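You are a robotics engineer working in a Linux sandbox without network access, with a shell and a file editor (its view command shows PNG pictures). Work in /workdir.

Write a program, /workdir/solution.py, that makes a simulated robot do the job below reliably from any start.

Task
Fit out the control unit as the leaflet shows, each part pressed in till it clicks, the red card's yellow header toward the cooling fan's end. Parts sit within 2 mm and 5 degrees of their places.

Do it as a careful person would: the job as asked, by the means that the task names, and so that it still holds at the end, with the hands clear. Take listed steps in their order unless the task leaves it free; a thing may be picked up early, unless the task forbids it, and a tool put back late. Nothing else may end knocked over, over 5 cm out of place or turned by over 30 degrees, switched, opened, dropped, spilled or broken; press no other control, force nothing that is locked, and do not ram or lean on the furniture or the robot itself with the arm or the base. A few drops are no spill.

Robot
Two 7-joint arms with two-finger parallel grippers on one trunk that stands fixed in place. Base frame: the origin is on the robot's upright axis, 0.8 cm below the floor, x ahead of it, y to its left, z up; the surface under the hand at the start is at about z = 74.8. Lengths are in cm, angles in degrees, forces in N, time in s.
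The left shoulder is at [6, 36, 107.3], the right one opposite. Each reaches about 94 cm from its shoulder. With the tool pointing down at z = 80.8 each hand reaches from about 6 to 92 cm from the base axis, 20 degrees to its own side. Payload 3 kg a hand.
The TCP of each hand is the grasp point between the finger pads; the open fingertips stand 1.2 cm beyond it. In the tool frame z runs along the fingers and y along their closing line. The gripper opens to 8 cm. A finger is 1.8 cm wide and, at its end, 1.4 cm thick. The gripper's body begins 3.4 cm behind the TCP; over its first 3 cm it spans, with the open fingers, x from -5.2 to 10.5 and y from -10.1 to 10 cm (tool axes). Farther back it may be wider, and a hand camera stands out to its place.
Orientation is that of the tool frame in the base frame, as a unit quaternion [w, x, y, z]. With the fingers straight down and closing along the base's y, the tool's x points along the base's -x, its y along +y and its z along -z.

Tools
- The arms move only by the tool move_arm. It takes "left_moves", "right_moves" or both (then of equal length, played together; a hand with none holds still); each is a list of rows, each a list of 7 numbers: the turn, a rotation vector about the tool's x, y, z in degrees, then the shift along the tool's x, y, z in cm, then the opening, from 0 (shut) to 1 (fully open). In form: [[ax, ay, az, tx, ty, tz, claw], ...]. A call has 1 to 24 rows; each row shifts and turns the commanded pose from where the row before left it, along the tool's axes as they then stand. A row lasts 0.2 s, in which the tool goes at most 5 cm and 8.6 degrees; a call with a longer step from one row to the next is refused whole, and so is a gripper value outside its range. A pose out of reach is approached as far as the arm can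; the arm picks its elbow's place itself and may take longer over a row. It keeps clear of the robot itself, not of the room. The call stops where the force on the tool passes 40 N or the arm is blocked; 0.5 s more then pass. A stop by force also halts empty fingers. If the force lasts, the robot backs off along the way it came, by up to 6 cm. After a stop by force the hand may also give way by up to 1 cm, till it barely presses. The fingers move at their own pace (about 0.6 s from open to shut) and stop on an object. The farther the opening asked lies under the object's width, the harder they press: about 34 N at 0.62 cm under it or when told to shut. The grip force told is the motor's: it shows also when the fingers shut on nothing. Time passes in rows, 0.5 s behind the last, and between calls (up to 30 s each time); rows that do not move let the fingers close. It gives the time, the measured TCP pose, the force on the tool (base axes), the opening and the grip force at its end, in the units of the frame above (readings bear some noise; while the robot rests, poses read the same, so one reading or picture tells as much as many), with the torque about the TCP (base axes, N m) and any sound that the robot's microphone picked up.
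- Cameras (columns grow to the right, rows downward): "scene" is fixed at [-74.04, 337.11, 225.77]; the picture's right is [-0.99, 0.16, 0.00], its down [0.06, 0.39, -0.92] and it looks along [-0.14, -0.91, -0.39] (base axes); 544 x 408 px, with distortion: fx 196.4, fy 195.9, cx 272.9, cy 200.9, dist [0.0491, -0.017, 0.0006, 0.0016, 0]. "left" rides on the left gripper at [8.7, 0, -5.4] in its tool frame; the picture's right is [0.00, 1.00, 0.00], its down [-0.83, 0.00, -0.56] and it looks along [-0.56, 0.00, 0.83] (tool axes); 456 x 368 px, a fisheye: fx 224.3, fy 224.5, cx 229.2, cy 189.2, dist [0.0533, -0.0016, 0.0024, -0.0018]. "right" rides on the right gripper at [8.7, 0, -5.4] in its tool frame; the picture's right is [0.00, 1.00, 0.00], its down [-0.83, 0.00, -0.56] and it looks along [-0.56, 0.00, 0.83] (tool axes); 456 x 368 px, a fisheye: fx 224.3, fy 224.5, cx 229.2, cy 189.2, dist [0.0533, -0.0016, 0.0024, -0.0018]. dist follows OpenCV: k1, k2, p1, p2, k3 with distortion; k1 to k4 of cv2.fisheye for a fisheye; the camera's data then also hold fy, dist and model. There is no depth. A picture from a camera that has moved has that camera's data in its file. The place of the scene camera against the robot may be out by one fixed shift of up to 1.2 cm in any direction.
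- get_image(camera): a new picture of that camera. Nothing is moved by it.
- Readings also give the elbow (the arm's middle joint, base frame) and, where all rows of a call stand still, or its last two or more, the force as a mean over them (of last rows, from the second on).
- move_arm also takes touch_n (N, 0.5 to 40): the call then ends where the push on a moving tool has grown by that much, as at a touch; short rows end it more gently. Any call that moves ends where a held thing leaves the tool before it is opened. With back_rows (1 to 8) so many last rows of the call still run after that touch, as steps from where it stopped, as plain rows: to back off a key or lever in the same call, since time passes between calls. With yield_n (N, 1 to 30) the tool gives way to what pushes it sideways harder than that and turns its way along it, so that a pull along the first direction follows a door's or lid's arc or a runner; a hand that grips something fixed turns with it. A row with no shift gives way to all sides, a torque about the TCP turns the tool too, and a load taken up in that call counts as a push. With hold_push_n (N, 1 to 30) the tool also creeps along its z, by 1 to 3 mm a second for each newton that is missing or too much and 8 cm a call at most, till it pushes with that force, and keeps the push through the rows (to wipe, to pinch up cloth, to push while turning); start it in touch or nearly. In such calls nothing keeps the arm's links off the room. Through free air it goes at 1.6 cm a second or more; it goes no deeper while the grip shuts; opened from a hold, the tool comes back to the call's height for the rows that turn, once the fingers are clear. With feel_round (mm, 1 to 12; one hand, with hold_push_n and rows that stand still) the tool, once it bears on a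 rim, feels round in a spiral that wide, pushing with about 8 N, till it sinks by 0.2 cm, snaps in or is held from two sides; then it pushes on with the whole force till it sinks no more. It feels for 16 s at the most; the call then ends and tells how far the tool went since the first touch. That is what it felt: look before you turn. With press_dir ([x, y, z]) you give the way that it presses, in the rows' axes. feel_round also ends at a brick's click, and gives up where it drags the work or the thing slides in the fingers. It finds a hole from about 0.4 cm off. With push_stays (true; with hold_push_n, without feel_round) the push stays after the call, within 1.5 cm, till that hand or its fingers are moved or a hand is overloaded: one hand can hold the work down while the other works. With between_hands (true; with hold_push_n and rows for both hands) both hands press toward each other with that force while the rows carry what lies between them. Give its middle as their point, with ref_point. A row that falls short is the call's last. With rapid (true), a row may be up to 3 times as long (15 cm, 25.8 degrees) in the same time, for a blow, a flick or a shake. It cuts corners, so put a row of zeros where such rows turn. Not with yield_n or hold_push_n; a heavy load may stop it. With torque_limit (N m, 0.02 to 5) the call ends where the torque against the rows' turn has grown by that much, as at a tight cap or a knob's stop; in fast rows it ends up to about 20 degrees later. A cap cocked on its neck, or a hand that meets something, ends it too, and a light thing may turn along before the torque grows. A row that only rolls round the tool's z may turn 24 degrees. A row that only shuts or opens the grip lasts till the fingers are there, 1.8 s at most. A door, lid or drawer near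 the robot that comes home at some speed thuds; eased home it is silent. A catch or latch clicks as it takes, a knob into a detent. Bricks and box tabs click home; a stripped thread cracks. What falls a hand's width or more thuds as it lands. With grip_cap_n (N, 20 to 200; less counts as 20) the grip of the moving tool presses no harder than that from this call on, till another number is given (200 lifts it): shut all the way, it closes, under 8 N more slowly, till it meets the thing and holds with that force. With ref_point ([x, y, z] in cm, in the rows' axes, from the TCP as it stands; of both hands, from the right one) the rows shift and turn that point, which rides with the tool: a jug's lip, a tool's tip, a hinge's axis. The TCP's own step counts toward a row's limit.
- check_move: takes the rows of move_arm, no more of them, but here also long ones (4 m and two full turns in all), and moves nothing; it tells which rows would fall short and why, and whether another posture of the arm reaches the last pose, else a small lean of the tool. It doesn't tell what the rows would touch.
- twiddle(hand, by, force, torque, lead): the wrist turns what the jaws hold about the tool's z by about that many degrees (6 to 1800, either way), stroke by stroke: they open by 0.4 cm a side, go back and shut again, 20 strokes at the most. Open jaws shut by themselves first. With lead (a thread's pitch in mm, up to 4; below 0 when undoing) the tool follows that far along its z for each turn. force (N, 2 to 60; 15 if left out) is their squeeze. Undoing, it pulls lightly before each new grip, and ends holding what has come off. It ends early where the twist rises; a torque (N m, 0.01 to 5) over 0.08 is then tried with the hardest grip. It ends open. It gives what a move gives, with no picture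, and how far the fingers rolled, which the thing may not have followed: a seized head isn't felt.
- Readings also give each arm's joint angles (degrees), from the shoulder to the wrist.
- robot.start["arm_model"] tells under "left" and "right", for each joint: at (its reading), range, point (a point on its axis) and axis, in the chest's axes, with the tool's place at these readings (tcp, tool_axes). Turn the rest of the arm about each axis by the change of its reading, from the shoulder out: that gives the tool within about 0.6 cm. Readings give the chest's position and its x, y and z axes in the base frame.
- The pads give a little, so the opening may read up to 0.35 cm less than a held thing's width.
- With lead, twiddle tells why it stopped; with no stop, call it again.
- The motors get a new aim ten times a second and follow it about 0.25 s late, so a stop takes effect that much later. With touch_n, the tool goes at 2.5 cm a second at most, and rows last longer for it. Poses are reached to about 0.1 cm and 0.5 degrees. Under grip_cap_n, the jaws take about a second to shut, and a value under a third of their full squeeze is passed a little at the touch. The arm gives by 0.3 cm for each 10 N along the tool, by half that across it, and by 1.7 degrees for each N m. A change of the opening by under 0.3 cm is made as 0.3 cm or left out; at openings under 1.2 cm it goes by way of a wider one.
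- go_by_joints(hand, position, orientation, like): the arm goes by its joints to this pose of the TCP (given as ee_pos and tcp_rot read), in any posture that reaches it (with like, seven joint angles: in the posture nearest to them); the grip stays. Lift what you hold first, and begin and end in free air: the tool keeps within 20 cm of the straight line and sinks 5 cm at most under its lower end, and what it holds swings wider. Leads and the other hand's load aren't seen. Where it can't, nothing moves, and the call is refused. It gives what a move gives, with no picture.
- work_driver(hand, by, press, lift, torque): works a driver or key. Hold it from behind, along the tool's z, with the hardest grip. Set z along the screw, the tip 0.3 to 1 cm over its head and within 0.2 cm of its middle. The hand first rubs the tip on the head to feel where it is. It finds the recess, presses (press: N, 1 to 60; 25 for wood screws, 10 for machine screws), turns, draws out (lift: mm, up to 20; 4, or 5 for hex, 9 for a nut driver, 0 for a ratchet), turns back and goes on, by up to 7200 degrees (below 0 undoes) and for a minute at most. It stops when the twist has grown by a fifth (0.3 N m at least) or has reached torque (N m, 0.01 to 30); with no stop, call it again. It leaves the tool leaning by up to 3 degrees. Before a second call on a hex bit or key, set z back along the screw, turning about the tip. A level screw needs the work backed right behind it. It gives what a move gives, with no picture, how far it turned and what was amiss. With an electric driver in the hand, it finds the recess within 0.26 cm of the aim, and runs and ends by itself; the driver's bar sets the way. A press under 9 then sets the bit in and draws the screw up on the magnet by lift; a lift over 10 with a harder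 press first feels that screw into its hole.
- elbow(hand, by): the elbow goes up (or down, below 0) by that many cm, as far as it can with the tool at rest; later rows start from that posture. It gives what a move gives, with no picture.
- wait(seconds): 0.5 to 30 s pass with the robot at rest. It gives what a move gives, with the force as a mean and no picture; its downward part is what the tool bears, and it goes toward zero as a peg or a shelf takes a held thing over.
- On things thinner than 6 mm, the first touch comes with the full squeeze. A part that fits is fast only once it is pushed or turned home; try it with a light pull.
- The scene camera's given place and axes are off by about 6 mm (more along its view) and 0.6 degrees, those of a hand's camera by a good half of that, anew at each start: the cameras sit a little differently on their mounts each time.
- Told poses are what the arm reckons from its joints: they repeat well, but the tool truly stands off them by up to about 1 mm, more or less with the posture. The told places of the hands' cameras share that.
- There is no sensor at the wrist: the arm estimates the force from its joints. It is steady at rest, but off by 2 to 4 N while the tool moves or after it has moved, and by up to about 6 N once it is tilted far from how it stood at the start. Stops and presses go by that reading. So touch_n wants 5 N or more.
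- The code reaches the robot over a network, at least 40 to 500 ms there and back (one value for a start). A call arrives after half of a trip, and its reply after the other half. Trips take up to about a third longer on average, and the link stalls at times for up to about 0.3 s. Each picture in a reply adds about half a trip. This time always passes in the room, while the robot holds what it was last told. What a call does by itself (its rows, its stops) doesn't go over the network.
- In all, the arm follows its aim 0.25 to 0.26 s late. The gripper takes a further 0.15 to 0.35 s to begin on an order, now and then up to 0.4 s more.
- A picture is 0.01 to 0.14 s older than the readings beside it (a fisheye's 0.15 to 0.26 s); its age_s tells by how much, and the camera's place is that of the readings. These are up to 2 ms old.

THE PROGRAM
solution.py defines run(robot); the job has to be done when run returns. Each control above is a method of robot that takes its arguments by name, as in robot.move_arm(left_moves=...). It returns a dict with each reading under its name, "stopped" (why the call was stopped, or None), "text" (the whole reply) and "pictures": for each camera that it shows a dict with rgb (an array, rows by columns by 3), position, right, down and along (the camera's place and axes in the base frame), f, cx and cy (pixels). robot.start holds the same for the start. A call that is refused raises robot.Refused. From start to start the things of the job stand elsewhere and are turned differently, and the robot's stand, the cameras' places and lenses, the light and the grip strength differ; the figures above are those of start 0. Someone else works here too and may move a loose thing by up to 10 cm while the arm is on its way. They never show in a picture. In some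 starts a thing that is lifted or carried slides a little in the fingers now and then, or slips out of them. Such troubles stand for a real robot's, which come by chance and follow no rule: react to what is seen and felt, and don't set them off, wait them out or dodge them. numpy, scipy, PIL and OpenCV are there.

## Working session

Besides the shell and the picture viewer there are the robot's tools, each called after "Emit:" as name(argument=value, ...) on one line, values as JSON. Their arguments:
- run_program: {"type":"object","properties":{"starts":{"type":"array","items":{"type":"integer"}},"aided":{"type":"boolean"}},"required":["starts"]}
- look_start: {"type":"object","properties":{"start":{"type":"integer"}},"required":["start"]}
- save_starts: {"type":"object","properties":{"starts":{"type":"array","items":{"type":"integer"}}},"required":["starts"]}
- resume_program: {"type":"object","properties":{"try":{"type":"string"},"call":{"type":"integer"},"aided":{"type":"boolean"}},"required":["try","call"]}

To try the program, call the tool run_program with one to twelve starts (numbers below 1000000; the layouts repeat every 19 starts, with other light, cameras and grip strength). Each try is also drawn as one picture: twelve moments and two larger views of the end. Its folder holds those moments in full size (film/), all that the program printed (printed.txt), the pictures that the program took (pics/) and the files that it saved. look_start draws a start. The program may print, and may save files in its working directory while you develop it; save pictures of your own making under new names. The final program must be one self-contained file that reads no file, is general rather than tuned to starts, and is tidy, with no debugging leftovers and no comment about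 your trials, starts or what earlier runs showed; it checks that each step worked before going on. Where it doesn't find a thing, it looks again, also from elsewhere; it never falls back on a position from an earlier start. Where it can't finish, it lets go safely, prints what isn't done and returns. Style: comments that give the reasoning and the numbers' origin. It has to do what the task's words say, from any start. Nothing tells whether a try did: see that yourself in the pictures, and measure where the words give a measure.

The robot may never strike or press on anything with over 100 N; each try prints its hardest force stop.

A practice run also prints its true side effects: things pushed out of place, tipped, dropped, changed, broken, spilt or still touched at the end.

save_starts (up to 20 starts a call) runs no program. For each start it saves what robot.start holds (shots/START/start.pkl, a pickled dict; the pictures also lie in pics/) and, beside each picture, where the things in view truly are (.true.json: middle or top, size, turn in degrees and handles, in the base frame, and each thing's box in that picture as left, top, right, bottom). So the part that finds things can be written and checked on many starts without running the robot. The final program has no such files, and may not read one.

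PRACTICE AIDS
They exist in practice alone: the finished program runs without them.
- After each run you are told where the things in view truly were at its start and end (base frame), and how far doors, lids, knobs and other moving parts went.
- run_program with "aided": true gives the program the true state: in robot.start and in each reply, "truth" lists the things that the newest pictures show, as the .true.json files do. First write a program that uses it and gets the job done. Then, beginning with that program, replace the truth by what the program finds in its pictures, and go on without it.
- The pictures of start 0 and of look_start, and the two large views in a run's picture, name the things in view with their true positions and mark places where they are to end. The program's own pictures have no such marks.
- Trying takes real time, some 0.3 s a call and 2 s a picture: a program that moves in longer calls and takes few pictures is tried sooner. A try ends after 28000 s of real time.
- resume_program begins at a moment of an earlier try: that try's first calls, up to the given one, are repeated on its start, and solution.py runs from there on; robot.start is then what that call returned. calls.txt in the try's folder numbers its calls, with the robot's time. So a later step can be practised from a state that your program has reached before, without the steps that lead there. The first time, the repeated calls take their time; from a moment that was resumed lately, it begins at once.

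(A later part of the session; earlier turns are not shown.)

```bash
cd /workdir && cat src/40_view.py src/45_edges.py src/50_bench.py
```

```text
# ------------------------------------------------------------------ pictures

# Weights of red, green and blue for the board's own edges: black sockets and bright green
# ones against the dark green board, and that against its pale chassis.
BOARD_CONTRASTS = {"socket": (2, -4, 0), "header": (0, 3, 0), "circuit board": (-1.5, 0, 0)}
WHITE_WARMTH = 0.3  # against the bench, which is bluish


def told_pose(picture):
    return frame(picture["right"], picture["along"], picture["position"])


class View:
    """A hand camera's picture with its fisheye model."""

    def __init__(self, picture, arm):
        self.arm, self.opening = arm, arm.opening
        self.rgb = np.asarray(picture["rgb"], np.float32)
        self.told = told_pose(picture)
        self.tool = self.told @ inverse(arm.told_mount)
        self.focal = np.array([picture["f"], picture["fy"]])
        self.centre = np.array([picture["cx"], picture["cy"]])
        self.lens = np.r_[1, picture["dist"]][::-1]
        self.held = arm.load.boxes.grown(0.3).at(self.tool @ arm.load.pose) if arm.load else Boxes()
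        self.known = {}

    @property
    def pose(self):
        return self.told @ nudge(self.arm.mount)

    @property
    def eye(self):
        return self.pose[:3, 3]

    def pixels(self, points, pose=None):
        pose = self.pose if pose is None else pose
        q = (points - pose[:3, 3]) @ pose[:3, :3]
        r = np.hypot(q[..., 0], q[..., 1]) + 1e-9
        angle = np.arctan2(r, q[..., 2])
        return q[..., :2] * (angle * np.polyval(self.lens, angle ** 2) / r)[..., None] * self.focal + self.centre

    def on_level(self, pixels, height):
        """The points at this height that the pixels show."""
        m = (pixels - self.centre) / self.focal
        r = np.linalg.norm(m, axis=-1, keepdims=True) + 1e-9
        angle = r
        for _ in range(6):
            angle = r / np.polyval(self.lens, angle ** 2)
        rays = np.concatenate([m / r * np.sin(angle), np.cos(angle)], -1) @ self.pose[:3, :3].T
        return self.eye + rays * (height - self.eye[2]) / np.minimum(rays[..., 2:], -0.02)

    def framed(self, pixels, margin=5):
        """Which pixels lie in the picture and in the lens's circle, whose radius is about 1.1 focal lengths."""
        inside = (pixels >= margin) & (pixels < np.array(self.rgb.shape[1::-1]) - margin)
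        return inside.all(-1) & (np.linalg.norm(pixels - self.centre, axis=-1) < 1.08 * self.focal[0] - margin)

    def sees(self, points, blockers=Boxes()):
        """Which points are in the picture and not behind the hand, its load or the blockers."""
        front = hand_boxes(self.opening)[:8].grown(0.12).at(self.tool)  # the rest of the hand lies behind the camera
        return self.framed(self.pixels(points)) & ~(front + self.held + blockers).hide(self.eye, points)

    def looks_down_on(self, point):
        return unit(self.eye - point)[2] > 0.62  # 52 degrees off the vertical

    def sample(self, image, pixels):
        grid = pixels.astype(np.float32).reshape(len(pixels), -1, 2)
        values = cv2.remap(image, grid[..., 0], grid[..., 1], cv2.INTER_LINEAR, borderMode=cv2.BORDER_REPLICATE)
        return values.reshape(pixels.shape[:-1] + image.shape[2:])

    @cached_property
    def tints(self):
        """Brightness, warmth (red over blue) and greenness, relative to the bench near by.

        The bench is the one large thing of even colour, so this takes out the camera's cast and the light.
        """
        def split(relative):
            light = relative.mean(2)
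            red, green, blue = np.moveaxis(relative / (light[..., None] + 0.08), 2, 0)
            return light, red - blue, green - (red + blue) / 2

        smooth = cv2.GaussianBlur(self.rgb, (0, 0), 0.7)
        small = cv2.resize(smooth, None, fx=0.25, fy=0.25, interpolation=cv2.INTER_AREA)
        light, warmth, greenness = split(small / self.arm.palette)
        weight = ((abs(warmth) < 0.11) & (abs(greenness) < 0.06) & (light > 0.6) & (light < 1.6)).astype(np.float32)
        bench = ((cv2.GaussianBlur(small * weight[..., None], (0, 0), 4) + 0.01 * self.arm.palette)
                 / (cv2.GaussianBlur(weight, (0, 0), 4)[..., None] + 0.01))
        light, warmth, greenness = split(smooth / cv2.resize(bench, self.rgb.shape[1::-1]))
        overexposed = np.clip((smooth[..., 0] - 235) / 12, 0, 1)  # which robs white of its warmth
        return light, warmth + overexposed * np.maximum(WHITE_WARMTH - warmth, 0), greenness

    def likeness(self, colour):
        """A picture that is higher by about 1 on things of this colour than on what lies round them."""
        if colour not in self.known:
            self.known[colour] = self.work_out(colour).astype(np.float32)
        return self.known[colour]

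    def work_out(self, colour):
        if colour in BOARD_CONTRASTS:
            return self.rgb / self.arm.palette @ BOARD_CONTRASTS[colour]
        if colour in ("pale", "dark"):
            return np.log(self.rgb.mean(2) + 15) * (1 if colour == "pale" else -1)
        light, warmth, greenness = self.tints
        if colour == "bench":
            return 1 - np.maximum(np.hypot(warmth / 0.25, greenness / 0.16), abs(np.log(light + 0.01)) / 1.3)
        if colour == "white":
            cream = np.clip(warmth, -0.1, WHITE_WARMTH) - np.maximum(warmth - 1.5 * WHITE_WARMTH, 0)
            shade = 0.6 * np.clip(light - 1, 0, 0.4) + 2 * np.minimum(light - 0.55, 0)
            return np.maximum(3.2 * cream + shade - 2 * np.maximum(abs(greenness) - 0.05, 0), -0.3)
        if colour == "black":
            return np.clip((0.77 - light) / 0.4 - 5 * np.maximum(np.hypot(warmth - 0.13, 2 * greenness) - 0.25, 0), 0, 1.1)
        if colour == "bright green":  # a terminal block has 2.2 times the circuit board's excess of green
            excess = greenness * (light + 0.08)
            return (excess / np.median(np.r_[excess[greenness > 0.12], [0.17] * 2000]) - 1) / 1.2
        if colour == "green":
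            return np.clip(greenness / 0.42 - np.maximum(warmth - 0.3, 0), -0.3, 1.1)
        return np.clip(warmth / (-0.5 if colour == "blue" else 1.1), -0.2, 1.1)


# -------------------------------------------------- fitting outlines to edges

@dataclass
class Edges:
    """Points of a model's outline (its frame, scale 1), and the picture's edges found for them."""
    view: View
    points: np.ndarray
    pixels: np.ndarray
    normals: np.ndarray
    sought: int

    def misses(self, pose, scale, camera=None):
        return ((self.view.pixels(place(pose, scale * self.points), camera) - self.pixels) * self.normals).sum(1)


def outline(view, solid, pose, scale):
    """Points about 3 pixels apart on a solid's outline as the camera sees it, with steps outward and along it."""
    eye = place(inverse(pose), view.eye) / scale
    vertices = solid.shrunk(solid.bevel).vertices(1.0)
    rays = (vertices - eye) @ frame(Z + 0.3 * X, solid.middle - eye)[:3, :3]
    ring = vertices[cv2.convexHull(np.float32(rays[:, :2] / np.maximum(rays[:, 2:], 0.1)), returnPoints=False)[:, 0]]
    spacing = 3 * np.linalg.norm(rays, axis=1).mean() / view.focal[0]
    points, steps = [], []
    for a, b in zip(ring, np.roll(ring, -1, 0)):
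        length = np.linalg.norm(b - a)
        count = int(np.clip(length / spacing, 1, 30))
        keep_off = min(0.08 / (length + 1e-6), 0.5)  # blur rounds the corners
        outward = unit(np.cross(b - a, a - eye))
        along = keep_off + (1 - 2 * keep_off) * (np.arange(count)[:, None] + 0.5) / count
        points.append(a + (b - a) * along + solid.bevel * outward)
        steps.append(np.tile([0.02 * outward, 0.02 * unit(b - a)], (count, 1, 1)))
    return np.vstack(points), *np.vstack(steps).transpose(1, 0, 2)


def visible_outlines(view, solids, pose, scale, blockers):
    """For each solid: its colour, its outline's visible points, their pixels and the outward normals there."""
    own = boxes_of(solids, scale).at(pose)
    for i, solid in enumerate(solids):
        points, outward, along = outline(view, solid, pose, scale)
        world = place(pose, scale * np.array([points, points + along, points - outward]))
        # The model's other solids hide a point if they are well in front of it, or behind it in the same colour.
        others, rays = np.arange(len(solids)) != i, unit(world[0] - view.eye)
        alike = others & [s.colour == solid.colour for s in solids]
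        seen = (view.sees(world[0], blockers) & ~own[others].hide(view.eye, world[0] - 0.3 * rays)
                & ~own[alike].grown(-0.05).hide(view.eye, world[0] + 2 * rays))
        seen &= rays[:, 2] < -0.25  # flatter rays pass over the bench, and the room is full of other edges
        if seen.any():
            pixels, along, inside = view.pixels(world[:, seen])
            normals = unit(along - pixels)[:, ::-1] * (1, -1)
            yield solid.colour, points[seen], pixels, normals * np.sign(((pixels - inside) * normals).sum(1))[:, None]


def find_edges(view, solids, pose, scale, reach, blockers):
    """Look across the outline, so many pixels to each side, for where the solid's colour ends."""
    offsets = np.arange(-reach - 2, reach + 2.1, 0.5)
    found, sought = [(np.zeros((0, 3)), np.zeros((0, 2)), np.zeros((0, 2)))], 0
    for colour, points, pixels, normals in visible_outlines(view, solids, pose, scale, blockers):
        across = pixels[:, None] + offsets[:, None] * normals[:, None]
        beside = normals[:, None, ::-1] * (1, -1)
        likeness = view.likeness(colour)
        if colour == "green":  # against the circuit board only its brightness tells
            likeness = 0.5 * likeness + 0.7 * view.likeness("bright green")
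        profile, colours = (np.mean([view.sample(image, across + k * beside) for k in (-1, 0, 1)], 0) for image in (likeness, view.rgb))
        fall = -2 * gaussian_filter1d(profile, 1.3, axis=1, order=1)  # per pixel
        left, middle, right = fall[:, :-2], fall[:, 1:-1], fall[:, 2:]
        peaks = middle * (middle >= left) * (middle > right) * (abs(offsets[1:-1]) <= reach)
        rows, best = np.arange(len(points)), (peaks * np.exp(-0.5 * (offsets[1:-1] / (1.2 * reach)) ** 2)).argmax(1)
        offset = offsets[1 + best]
        # A part's likeness is not linear in the colours, which shifts its edges; the colours tell just where they lie.
        change = gaussian_filter1d(profile[..., None] if colour in BOARD_CONTRASTS else colours, 1.0, axis=1, order=1)
        for _ in range(3):
            near = np.exp(-0.5 * ((offsets - offset[:, None]) / 1.3) ** 2)
            step = np.einsum("nm,nmc->nc", near, change)
            weights = near * np.maximum(np.einsum("nmc,nc->nm", change, step), 0) ** 2 + 1e-9 * near
            offset = weights @ offsets / weights.sum(1)
        strong = peaks[rows, best] > 0.05  # a full step, blurred over 3 pixels, gives 0.3
        found.append((points[strong], (pixels + offset[:, None] * normals)[strong], normals[strong]))
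        sought += len(points)
    return Edges(view, *map(np.vstack, zip(*found)), sought)


def agreement(edges, pose, scale):
    """The share of the visible outline that has an edge within a pixel."""
    return sum((abs(e.misses(pose, scale)) < 1).sum() for e in edges) / max(sum(e.sought for e in edges), 20)


def softened(misses, width):
    """Misses that count less and less beyond this width (Cauchy's loss), as they are likely to be other edges."""
    return np.sign(misses) * width * np.sqrt(np.log1p((misses / width) ** 2))


def fit_pose(views, solids, scale, pose, leeway, reaches, blockers=Boxes()):
    """Move a model till its outline lies on the pictures' edges; gives the pose and the agreement.

    The leeway holds directions of shift and turn in the model's frame, each as long as it is uncertain.
    """
    start, x = pose, np.zeros(len(leeway))
    for reach in reaches:
        edges = [find_edges(view, solids, pose, scale, reach, blockers) for view in views]

        def misses(x):
            off = np.concatenate([e.misses(start @ nudge(x @ leeway), scale) for e in edges])
            # The 15 or so points along an edge are off together, by about 0.3 pixels.
            return np.r_[softened(off, reach / 3), 0.3 * np.sqrt(15) * x]

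        x = least_squares(misses, x, max_nfev=12).x
        pose = start @ nudge(x @ leeway)
    return pose, agreement(edges, pose, scale)


def calibrate(views, pose, scale, reaches):
    """Fit the board's pose and scale and both cameras' mounts to pictures of the board.

    Gives the pose, the scale and the worst picture's agreement, which is low if the board was moved meanwhile.
    """
    arms = list(dict.fromkeys(view.arm for view in views))
    doubt = np.array([0.25, 0.25, 0.5, 0.4, 0.4, 0.4])  # of a mount, from the data sheet
    for reach in reaches:
        edges = [find_edges(view, LANDMARKS, pose, scale, reach, Boxes()) for view in views]

        def unpack(x):
            return pose @ nudge([*x[:3], 0, 0, x[3]]), x[4], dict(zip(arms, x[5:].reshape(-1, 6)))

        def misses(x):
            board, size, mounts = unpack(x)
            mounted = {arm: nudge(mount) for arm, mount in mounts.items()}
            return np.concatenate([e.misses(board, size, e.view.told @ mounted[e.view.arm]) for e in edges]
                                  + [np.tile(mount / doubt / 4, 40) for mount in mounts.values()])

        x = np.concatenate([[0, 0, 0, 0, scale], *(arm.mount for arm in arms)])
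        pose, scale, mounts = unpack(least_squares(misses, x, loss="cauchy", f_scale=reach / 3, x_scale="jac", max_nfev=10).x)
        for arm in arms:
            arm.mount = mounts[arm]
    return pose, scale, min(agreement([e], pose, scale) for e in edges if e.sought > 50)


def leeway_along(axes, shifts, turns):
    """A leeway of so many cm along and degrees about the rows of axes; zeros are left out."""
    amounts = np.r_[shifts, turns]
    return (np.diag(amounts) @ np.kron(np.eye(2), axes))[amounts > 0]


# ---------------------------------------------------------- the bench, coarse

BENCH_GUESS = 74.3  # the data sheet's height, good to about a centimetre; the board gives the true one
TALL = 10  # the cartons and spools that stand about are lower than this
CELL = 0.5
GRID = np.stack(np.meshgrid(np.arange(15, 125, CELL), np.arange(-90, 90, CELL), indexing="ij"), -1)


def lattice(centre, reach, cell):
    """Points so far apart in a block that reaches this far from its centre along each axis."""
    return centre + np.stack(np.meshgrid(*(np.arange(-r, r + cell / 2, cell) for r in reach), indexing="ij"), -1)


def grid_at(height):
    return np.dstack([GRID, np.full(GRID.shape[:2], height)])


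def cells_of(points):
    """The grid's indices for these points."""
    cells = np.clip(np.round((points[..., :2] - GRID[0, 0]) / CELL), 0, np.array(GRID.shape[:2]) - 1)
    return tuple(np.moveaxis(cells.astype(int), -1, 0))


def learn_palette(arm, views):
    """The bench's colour in this camera: it is brighter than the circuit board, and bluer than the floor and the leaflet."""
    points = grid_at(BENCH_GUESS)[60:130:2, 90:270:2].reshape(-1, 3)
    colours = np.vstack([v.sample(v.rgb, v.pixels(points[v.sees(points)])) for v in views if v.arm is arm])
    bright = colours[colours.sum(1) > np.percentile(colours.sum(1), 25)]
    colour = np.median(bright[np.argsort(bright[:, 0] / (bright[:, 2] + 1))[:len(bright) // 3]], 0)
    for tolerance in (0.15, 0.08, 0.05):
        relative = colours / colour
        even = np.ptp(relative, axis=1) < tolerance * relative.mean(1)
        colour = np.median(colours[even], 0)
    arm.palette = colour.astype(np.float32)


def map_of(views, colour, height):
    """How many pictures show this colour at each grid point, and how many show the point at all."""
    points = grid_at(height).reshape(-1, 3)
    hits, looks = np.zeros((2, len(points)))
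    for view in views:
        near = np.flatnonzero(np.linalg.norm(points - view.eye, axis=1) < 62)
        for chunk in np.array_split(near[view.sees(points[near])], 4):
            looks[chunk] += 1
            hits[chunk] += view.sample(view.likeness(colour), view.pixels(points[chunk])) > 0.5
    return hits.reshape(GRID.shape[:2]), looks.reshape(GRID.shape[:2])


def disc(diameter):
    return cv2.getStructuringElement(cv2.MORPH_ELLIPSE, (int(diameter) // 2 * 2 + 1,) * 2)


def patches(mask, least):
    """The cells of each patch of a grid mask that is at least so wide, largest first; small holes don't count."""
    mask = cv2.medianBlur(mask.astype(np.uint8), 5)
    count, labels = cv2.connectedComponents(cv2.morphologyEx(mask, cv2.MORPH_OPEN, disc(least / CELL)))
    return sorted((GRID[labels == i] for i in range(1, count)), key=len, reverse=True)


def rectangle_round(points, height):
    """The smallest rectangle round the points: its pose, with x along the long side, and its size."""
    centre, size, angle = cv2.minAreaRect(np.float32(points))
    return shift(*centre, height) @ turn(Z * (angle + 90 * (size[1] > size[0]))), sorted(size, reverse=True)


def spot_board(views, height, scales):
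    """The board's rough pose and scale: where its pattern of black and green sockets, with bench all round, fits the maps best."""
    maps = np.float32(np.dstack([hits / np.maximum(looks, 1) for hits, looks in
                                 (map_of(views, colour, height) for colour in ("bench", "black", "green"))]))
    window = lattice(0, (22, 22, 0), CELL)[:, :, 0, :2]

    def area(solids, margin=0.0):
        """The cells that these solids cover, with weights that add up to one."""
        inside = np.any([(abs(window - s.middle[:2]) < np.divide(s.size[:2], 2) + margin).all(-1) for s in solids], 0)
        return inside / inside.sum()

    black, green = (area([s for s in SOCKETS if s.family == family]) for family in ("black", "green"))
    pattern = np.float32(np.dstack([4 * (area([CHASSIS], 2) - area([CHASSIS], 0.5)), black - area([CHASSIS]), (green - black) / 2]))
    matches = []
    for yaw, scale in itertools.product(range(0, 360, 3), scales):
        turned = cv2.warpAffine(pattern, cv2.getRotationMatrix2D((22 / CELL,) * 2, yaw, scale), pattern.shape[:2])
        _, score, _, corner = cv2.minMaxLoc(cv2.matchTemplate(maps, turned, cv2.TM_CCORR))
        matches.append((score / scale ** 2, corner, yaw, scale))
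    score, corner, yaw, scale = max(matches)
    print("   spot", round(score, 2), yaw, scale)  # DEV
    if score < 0.9:  # a flawless match would give 2.2
        raise Trouble("the board is not in sight")
    return shift(*GRID[corner[::-1]] + 22, height) @ turn(Z * yaw), scale


def leaflet_box(cells, hidden, height):
    """The leaflet's stand, from its patch in the map of where the bench is hidden: it rises from the front edge and leans back."""
    def front_length(pose):
        depth = cells @ pose[:2, 0]
        return (depth < np.percentile(depth, 0.5) + 1.5).sum()

    def end(start, way):
        """The patch's corners are rounded, so follow the map along the foot; 1 cm more is for safety."""
        steps = start + way * np.arange(0, 6, CELL)
        on = hidden[cells_of(place(facing, [(front + 1.5, step, 0) for step in steps[1:]]))]
        return steps[np.argmin(np.r_[on, False])] + way

    facing = max((turn(Z * angle) for angle in range(-45, 46)), key=front_length)
    depth, across = (cells @ facing[:2, :2]).T
    front = np.percentile(depth, 0.5) - CELL
    across = across[depth < front + 2]
    # It is 30 cm long and leans by 34 degrees; 30 degrees keep on the safe side.
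    box = Boxes.spanning([(0, 15, end(across.min(), -1), end(across.max(), 1), -10, 32)])
    return box.at(facing @ shift(front, 0, height) @ turn(Y * 30))
```

```bash
cd /workdir && cat src/55_things.py src/57_marks.py src/60_scene.py
```

```text
# ------------------------------------------------------------ the loose parts

@dataclass(eq=False)
class Thing:
    """Something loose on the bench; of no kind if it is not one of the parts."""
    kind: Kind
    pose: np.ndarray
    boxes: Boxes   # in its own frame
    misfits: dict  # for each kind that it might be, how badly its outlines fit, in pixels
    views: list = None  # the close pictures of it
    top_known: bool = False


@dataclass(eq=False)
class Blob:
    """A patch of one colour in a picture, with its outline cast on the surface under it."""
    view: View
    colour: str
    shadow: np.ndarray
    cut: np.ndarray  # where that outline runs along a known thing, which may hide more of it
    area: float
    pixel: float   # cm to a pixel there
    yellow: bool
    middle: np.ndarray


BEARINGS = np.array([(np.cos(a), np.sin(a)) for a in np.arange(24) * np.pi / 12])


def floor_in(view, top, height):
    """The pixels beyond the bench's outline that show a pale floor, rather than a white part that juts out."""
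    coarse = np.stack(np.meshgrid(*(np.arange(2.0, n, 4) for n in view.rgb.shape[1::-1])), -1)
    beyond = cv2.resize(1 - cv2.erode(top, disc(3))[cells_of(view.on_level(coarse, height))], view.rgb.shape[1::-1])
    pale = np.float32(beyond * (view.likeness("white") > 0.45))
    light = view.tints[0]
    share, total = (cv2.blur(image, (61, 61)) for image in (pale, pale * light))
    return (beyond > 0) & (share > 0.15) & (light * share < np.maximum(1.15 * total, 1.1 * share))


def find_blobs(view, scene):
    """The patches of the parts' colours in a picture that are not on the control unit or the clutter."""
    blobs, height = [], scene.height
    known = (scene.clutter + scene.unit_boxes()).grown(0.3)
    for colour in ("warm", "blue", "green", "black", "white"):
        mask = (view.likeness(colour) > 0.45).astype(np.uint8)
        if colour == "white":  # the blurred rim of a warm thing passes for white
            mask &= 1 - cv2.dilate((view.likeness("warm") > 0.45).astype(np.uint8), disc(5))
            mask[floor_in(view, scene.top, height)] = 0
            # The leaflet and the chassis are white too, and a part may lie right beside them.
            pale = (scene.clutter + scene.unit_boxes()[:1]).grown(0.1)
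            mask[mask > 0] = ~pale.hide(view.eye, view.on_level(np.argwhere(mask)[:, ::-1], height))
        if colour == "green":  # the wire entries nearly cut a terminal block in two
            mask = cv2.morphologyEx(mask, cv2.MORPH_CLOSE, disc(3))
        mask = cv2.morphologyEx(mask, cv2.MORPH_OPEN, disc(3))
        for contour in cv2.findContours(mask, cv2.RETR_EXTERNAL, cv2.CHAIN_APPROX_NONE)[0]:
            shadow = view.on_level(contour[:, 0].astype(float), height)
            area = cv2.contourArea(np.float32(shadow[:, :2]))
            if len(contour) >= 14 and (5 if colour == "black" else 0.8) < area < 150:
                inside = cv2.drawContours(np.zeros_like(mask), [contour], 0, 1, -1) & mask
                _, warmth, greenness = (np.median(tint[inside > 0]) for tint in view.tints)
                ray = shadow.mean(0) - view.eye
                middle = shadow.mean(0) + 0.8 * ray / ray[2]  # the parts' middles are some 0.8 cm up
                blobs.append(Blob(view, colour, shadow, known.hide(view.eye, shadow), area, np.linalg.norm(ray) / view.focal[0],
                                  greenness > -0.1 * warmth, middle[:2]))
    # The card's can and chips and the fan's hub are not things of their own.
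    hosts = [(b, cv2.convexHull(np.float32(b.shadow[:, :2]))) for b in blobs if b.colour in ("warm", "black")]
    return [b for b in blobs if b.cut.mean() < 0.5 and not any(
        host is not b and cv2.pointPolygonTest(hull, b.shadow.mean(0)[:2].tolist(), False) > 0 for host, hull in hosts)]


def resting_poses(kind):
    """How a part can lie, with how unusual that is: on its broadest face it is steadiest."""
    if kind is CARD:  # on its rest, or slipped half off it
        tilts = [t for t in itertools.product(range(-28, 29, 7), repeat=2) if np.hypot(*t) < 32]
        return [(turn((*tilt, 0)), 0.0) for tilt in tilts]
    faces = {0: turn(Y * 90), 1: turn(X * 90), 2: np.eye(4)}
    axes = (0, 2) if kind in (PILLAR, FAN) else (0, 1, 2)
    return [(faces[axis], 0.0 if axis == np.argmin(kind.size) else 0.35) for axis in axes]


def match_outlines(kind, blobs, height, scale):
    """The pose in which a part of this kind casts the blobs' outlines best, and the misfit in pixels.

    Outlines are compared by their extents in 24 directions, for each way to lie and each 4 degrees of turn.
    """
    rounding = blobs[0].pixel + 0.04  # blur and bevels take off the corners
    solids = [s for s in kind.solids if s.family == blobs[0].colour]
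    vertices = np.vstack([s.shrunk(rounding / scale).vertices(scale) for s in solids])
    faces, oddness = zip(*resting_poses(kind))
    yaws = np.array([turn(Z * yaw) for yaw in range(0, 360 if kind in (PILLAR, CARD) else 180, 4)])
    poses = (yaws[:, None] @ np.array(faces)).reshape(-1, 4, 4)
    turned = vertices @ poses[:, :3, :3].transpose(0, 2, 1)
    extents = turned[..., :2] @ BEARINGS.T
    poses[:, 2, 3] = resting = height - boxes_of(kind.solids, scale).at(poses).lowest()
    poses[:, :2, 3] = np.mean([b.middle for b in blobs], 0)
    unknowns = 3 if kind is CARD else 2  # only the card's height is not given by the bench
    for _ in range(3):
        misses, slopes = [], []
        for blob in blobs:
            eye, weight = blob.view.eye, 1 / (blob.pixel + 0.03)
            offset = poses[:, :3, 3] - eye
            spread = (height - eye[2]) / (offset[:, 2:] + turned[..., 2])
            cast = (spread[..., None] * (extents + (offset[:, :2] @ BEARINGS.T)[:, None])).max(1)
            seen = (blob.shadow - eye)[:, :2] @ BEARINGS.T
            miss = seen.max(0) + 0.5 * blob.pixel - cast - rounding * spread.mean()
            miss = np.where(blob.cut[seen.argmax(0)], np.maximum(miss, 0.3 * miss), miss)
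            misses.append(weight * (miss - np.clip(miss.mean(1, keepdims=True), -0.4 * blob.pixel, 0.4 * blob.pixel)))
            slopes.append(weight * np.dstack([spread.mean(1)[:, None, None] * BEARINGS, -cast / offset[:, 2:]])[..., :unknowns])
        J, transposed = np.hstack(slopes), np.hstack(slopes).transpose(0, 2, 1)
        poses[:, :unknowns, 3] += np.clip(np.linalg.solve(transposed @ J, transposed @ np.hstack(misses)[..., None])[..., 0], -1.5, 1.5)
    # A picture that shows only a piece of the thing must not spoil the others' verdict.
    misfit = np.minimum(np.sqrt(np.square(misses).mean(2)), 4).mean(0) + np.tile(oddness, len(yaws))
    # Nothing is sunk into the bench, and even on its rest the card's can is only 2.1 cm up.
    misfit += np.maximum(resting - poses[:, 2, 3] - 0.5, 0) + np.maximum(poses[:, 2, 3] - height - 2.7, 0)
    return poses[misfit.argmin()], misfit.min()


def make_things(blobs, height, scale):
    """Group the blobs of several pictures by place and colour, and tell what each group is."""
    groups = []
    for blob in sorted(blobs, key=lambda b: b.pixel * (1 + 3 * b.cut.mean())):
        home = [g for g in groups if g[0].colour == blob.colour and np.linalg.norm(g[0].middle - blob.middle) < 1.8]
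        if not home:
            groups.append([blob])
        elif len(home[0]) < 4 and all(b.view is not blob.view for b in home[0]):
            home[0].append(blob)
    things = []
    for group in groups:
        if len(group) == 1 and group[0].cut.any():
            continue
        colour, yellow = group[0].colour, np.mean([b.yellow for b in group]) > 0.5
        kinds = [k for k in KINDS if k.colour == colour and k is not CARD]
        if colour == "warm":  # the card measures 57 square cm; half of that will do, as it may lie aslant
            kinds = [ORANGE_RELAY, YELLOW_FUSE if yellow else RED_FUSE] + [CARD] * int(group[0].area > 28)
        matches = {kind: match_outlines(kind, group, height, scale) for kind in kinds}
        misfits = {kind: misfit for kind, (_, misfit) in matches.items()}
        kind = min(kinds, key=misfits.get)
        if misfits[kind] < 2.2:
            things.append(Thing(kind, matches[kind][0], boxes_of(kind.solids, scale), misfits))
        else:  # the card's rest, which is white and 1.2 cm high, parts that touch, or something as big as a spool
            pose, size = rectangle_round(group[0].shadow[:, :2], height)
            top = TALL if colour != "white" and size[0] > 6 else 1.2 * scale
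            things.append(Thing(None, pose, Boxes([np.eye(4)], [(size[0] / 2, size[1] / 2, top)]), misfits))
    return things


# ------------------------------------------------------- which end is the top

def marks_of(kind):
    """What tells a part's top: a tone, spots that have it, spots that don't, and the way their face looks."""
    def spots(xs, ys, zs):
        return np.array(list(itertools.product(xs, ys, zs)), float)

    x, y, z = np.array(kind.size) / 2
    if kind.ways:  # wire entries on both sides, above the middle
        entries = 0.762 * (np.arange(kind.ways) - (kind.ways - 1) / 2)
        return [("dark", spots(entries, [side * y], (0.4, 0.5, 0.6)), spots(entries, [side * y], (-0.5, -0.2)), side * Y)
                for side in (-1, 1)]
    if kind is PILLAR:  # the pin, which shows from all round, but not from an end
        return [("white", spots([0], [0], (1.5, 1.6, 1.7)), spots([0], [0], (-1.6, -1.7, -1.8)), None)]
    if kind is CARD:  # the yellow header, against the chips at the other end
        return [("pale", spots([3], (-1, 0, 1), [0.3]), spots([-3], (-1, 0, 1), [-0.5]), Z)]
    if kind is FAN:  # the hub
        return [("pale", spots((-0.2, 0.2), (-0.2, 0.2), [z]), spots((-0.9, 0.9), (-0.9, 0.9), [z]), Z)]
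    across = np.linspace(-0.55, 0.55, 7) * x  # the rating, printed across the top
    return [("dark" if kind.colour in ("white", "yellow") else "pale",
             spots(across, (-0.12, 0, 0.12), [z]), spots(across, (-0.7, -0.55, 0.55, 0.7), [z]), Z)]


def facing_marks(kind, pose, scale, eye):
    """The marks that face the eye, with their spots in the base frame."""
    for tone, marked, plain, normal in marks_of(kind):
        toward = unit(eye - place(pose, scale * marked.mean(0))) @ pose[:3, :3]
        if abs(toward[2]) < 0.5 if normal is None else toward @ normal > 0.33:
            yield tone, place(pose, scale * marked), place(pose, scale * plain)


def mark_strengths(kind, pose, scale, view, blockers):
    """How clearly the picture shows each of the marks that this pose puts in its view."""
    return [np.subtract(*(view.sample(view.likeness(tone), view.pixels(p)).mean() for p in (marked, plain)))
            for tone, marked, plain in facing_marks(kind, pose, scale, view.eye)
            if view.sees(np.vstack([marked, plain]), blockers).all()]


def telling_strength(kind):
    """A blank face gives 0.05 at the most, faint print 0.15, wire entries about 0.5 and the other marks more."""
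    return 0.4 if kind in (PILLAR, CARD, FAN) else 0.25 if kind.ways else 0.11


def lookalike_poses(kind, pose):
    """The poses that differ in how the part would go into its socket, but hardly in its outline."""
    if kind is CARD:
        return [pose, pose @ turn(Z * 180)]
    if kind is PILLAR and abs(pose[2, 2]) > 0.9:  # it cannot stand on its pin
        return [pose]
    x, y, z = kind.size
    quarters = [turn(axis * 90) for axis, a, b in ((X, y, z), (Y, x, z)) if abs(a - b) < 0.3]
    return [pose @ quarter @ flip for quarter in [np.eye(4)] + quarters for flip in (np.eye(4), turn(X * 180))]


# ------------------------------------------------------ what stands where

WAYPOINTS = np.array(list(itertools.product(range(30, 85, 3), range(-54, 55, 3))), float)
# How far a falling part scatters: little if it lands on a face, much if it lands on an edge, as from a hand-over.
BOUNCE, TUMBLE = 5, 9


class Scene:
    """What is known of the bench and all that is on it."""

    def __init__(self):
        self.board, self.scale = shift(0, 0, BENCH_GUESS + BOARD_HEIGHT), 1.0
        self.outline = None      # of the bench's top
        self.top = None          # the grid's cells within it
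        self.clutter = Boxes()   # the leaflet and the other big things
        self.loss = None         # for each cell, a guess at how many of 100 parts that end there are not got back
        self.things = []
        self.fitted = []
        self.calibrated = False

    @property
    def height(self):
        return self.board[2, 3] - BOARD_HEIGHT * self.scale

    def inset(self, points):
        """How far the points lie inside the bench's outline."""
        return np.array([cv2.pointPolygonTest(self.outline, (float(p[0]), float(p[1])), True) for p in points])

    def fitted_boxes(self):
        """The fitted parts in the board's frame."""
        return sum((boxes_of(s.kind.solids, self.scale).at(seated_pose(s, self.scale)) for s in self.fitted), Boxes())

    def unit_boxes(self):
        """The control unit as it stands now."""
        return (boxes_of([CHASSIS, *SOCKETS, *CAPACITORS, *STUDS], self.scale) + self.fitted_boxes()).at(self.board)

    def coloured(self, family):
        """All known things that may show in this colour."""
        placed = ([((*CHASSIS_RIM, *SOCKETS, *CAPACITORS, *STUDS), self.board)]
                  + [(s.kind.solids, self.board @ seated_pose(s, self.scale)) for s in self.fitted]
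                  + [(t.kind.solids, t.pose) for t in self.things if t.kind])
        boxes = [boxes_of([s for s in solids if s.family == family], self.scale).at(pose) for solids, pose in placed]
        card_rest = [t.boxes.at(t.pose) for t in self.things if not t.kind and family == "white" and t.boxes.halves[0, 1] > 2]
        return sum(boxes + card_rest, self.clutter)

    def loose_boxes(self, but=None, parts_only=False):
        return sum((t.boxes.at(t.pose) for t in self.things if t is not but and (t.kind or not parts_only)), Boxes())

    def obstacles(self, but=None):
        return self.unit_boxes() + self.clutter + self.loose_boxes(but)

    def hazard(self, points, scatter):
        """The loss to expect if a part falls at these points."""
        return gaussian_filter(self.loss, scatter / CELL)[cells_of(points)]

    def safest_ways(self, places):
        """For each place the hazard of carrying a part from there to the first one, and the next place on that way."""
        lengths = np.linalg.norm(places[:, None] - places, axis=2)
        a, b = np.nonzero(lengths < 14)
        legs = np.zeros_like(lengths)
        legs[a, b] = lengths[a, b] * self.hazard(np.linspace(places[a], places[b], 8), BOUNCE).mean(0) + 0.1
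        return dijkstra(legs, indices=0, return_predecessors=True)

    def map_bench(self, views):
        """Find the bench's outline, the big things that stand on it, and where a fallen part is hard to get back."""
        bench, looks = map_of(views, "bench", self.height)
        self.outline = cv2.convexHull(np.float32(patches(bench > 0, 5)[0]))
        corners = np.int32((self.outline - GRID[0, 0]) / CELL)[..., ::-1].copy()
        self.top = cv2.fillConvexPoly(np.zeros(bench.shape, np.uint8), corners, 1)
        off_board = (abs(place(inverse(self.board), grid_at(0))[..., :2]) > np.array(CHASSIS.size[:2]) * self.scale / 2 + 1).any(-1)
        self.clutter, points = Boxes(), grid_at(self.height + 2)
        # Together with its rest, the card would be wide enough to pass for clutter. A red spool has a misfit of 1.7 or more.
        cards = sum((t.boxes.grown(2).at(t.pose) for t in self.things_in(views) if t.misfits.get(CARD, np.inf) < 1.5), Boxes())
        hidden = (self.top > 0) & off_board & ~cards.contain(points) & (looks > 0) & (bench == 0)
        for i, cells in enumerate(patches(hidden, 7.5)):
            pose, size = rectangle_round(cells, self.height)
            if i == 0 and size[0] > 30:
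                self.clutter += leaflet_box(cells, hidden, self.height)
            else:
                self.clutter += Boxes([pose], [(size[0] / 2, size[1] / 2, TALL)])
        cluttered = self.clutter.grown(2).contain(points)
        self.loss = np.select([(self.top == 0) | (GRID[..., 0] > 90), cluttered, ~off_board], [100.0, 25, 15], 1)

    def things_in(self, views):
        """The loose things that these pictures show whole, and from not too flat an angle."""
        def whole(blob):
            view, centre = blob.view, blob.shadow.mean(0)
            return (view.looks_down_on(centre) and self.inset([centre])[0] > -1.5
                    and view.sees(blob.shadow + 4 * blob.pixel * unit(blob.shadow - centre)).all())

        return make_things([blob for view in views for blob in find_blobs(view, self) if whole(blob)], self.height, self.scale)

    def note(self, views):
        """Bring the list of loose things up to date with these pictures."""
        blockers = self.unit_boxes() + self.clutter

        def absent(thing):
            centre = thing.pose[None, :3, 3]
            return any(v.sample(v.likeness("bench"), v.pixels(centre))[0] > 0.7 for v in views
                       if v.looks_down_on(centre[0]) and v.sees(centre, blockers)[0])

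        seen = sorted(self.things_in(views), key=lambda thing: thing.misfits.get(thing.kind, np.inf))
        # Two things cannot be in one place: the newer and better fitting one stands for both.
        earlier, self.things, chassis = self.things, [], blockers[:1].grown(-0.8)
        for thing in sorted(seen + earlier, key=lambda thing: not thing.kind):
            on_bench = self.inset([thing.pose[:3, 3]])[0] > (-0.7 if thing.kind else 1)
            if on_bench and not absent(thing) and thing.boxes.at(thing.pose).gap(self.loose_boxes() + chassis) > -0.25:
                self.things.append(thing)
```

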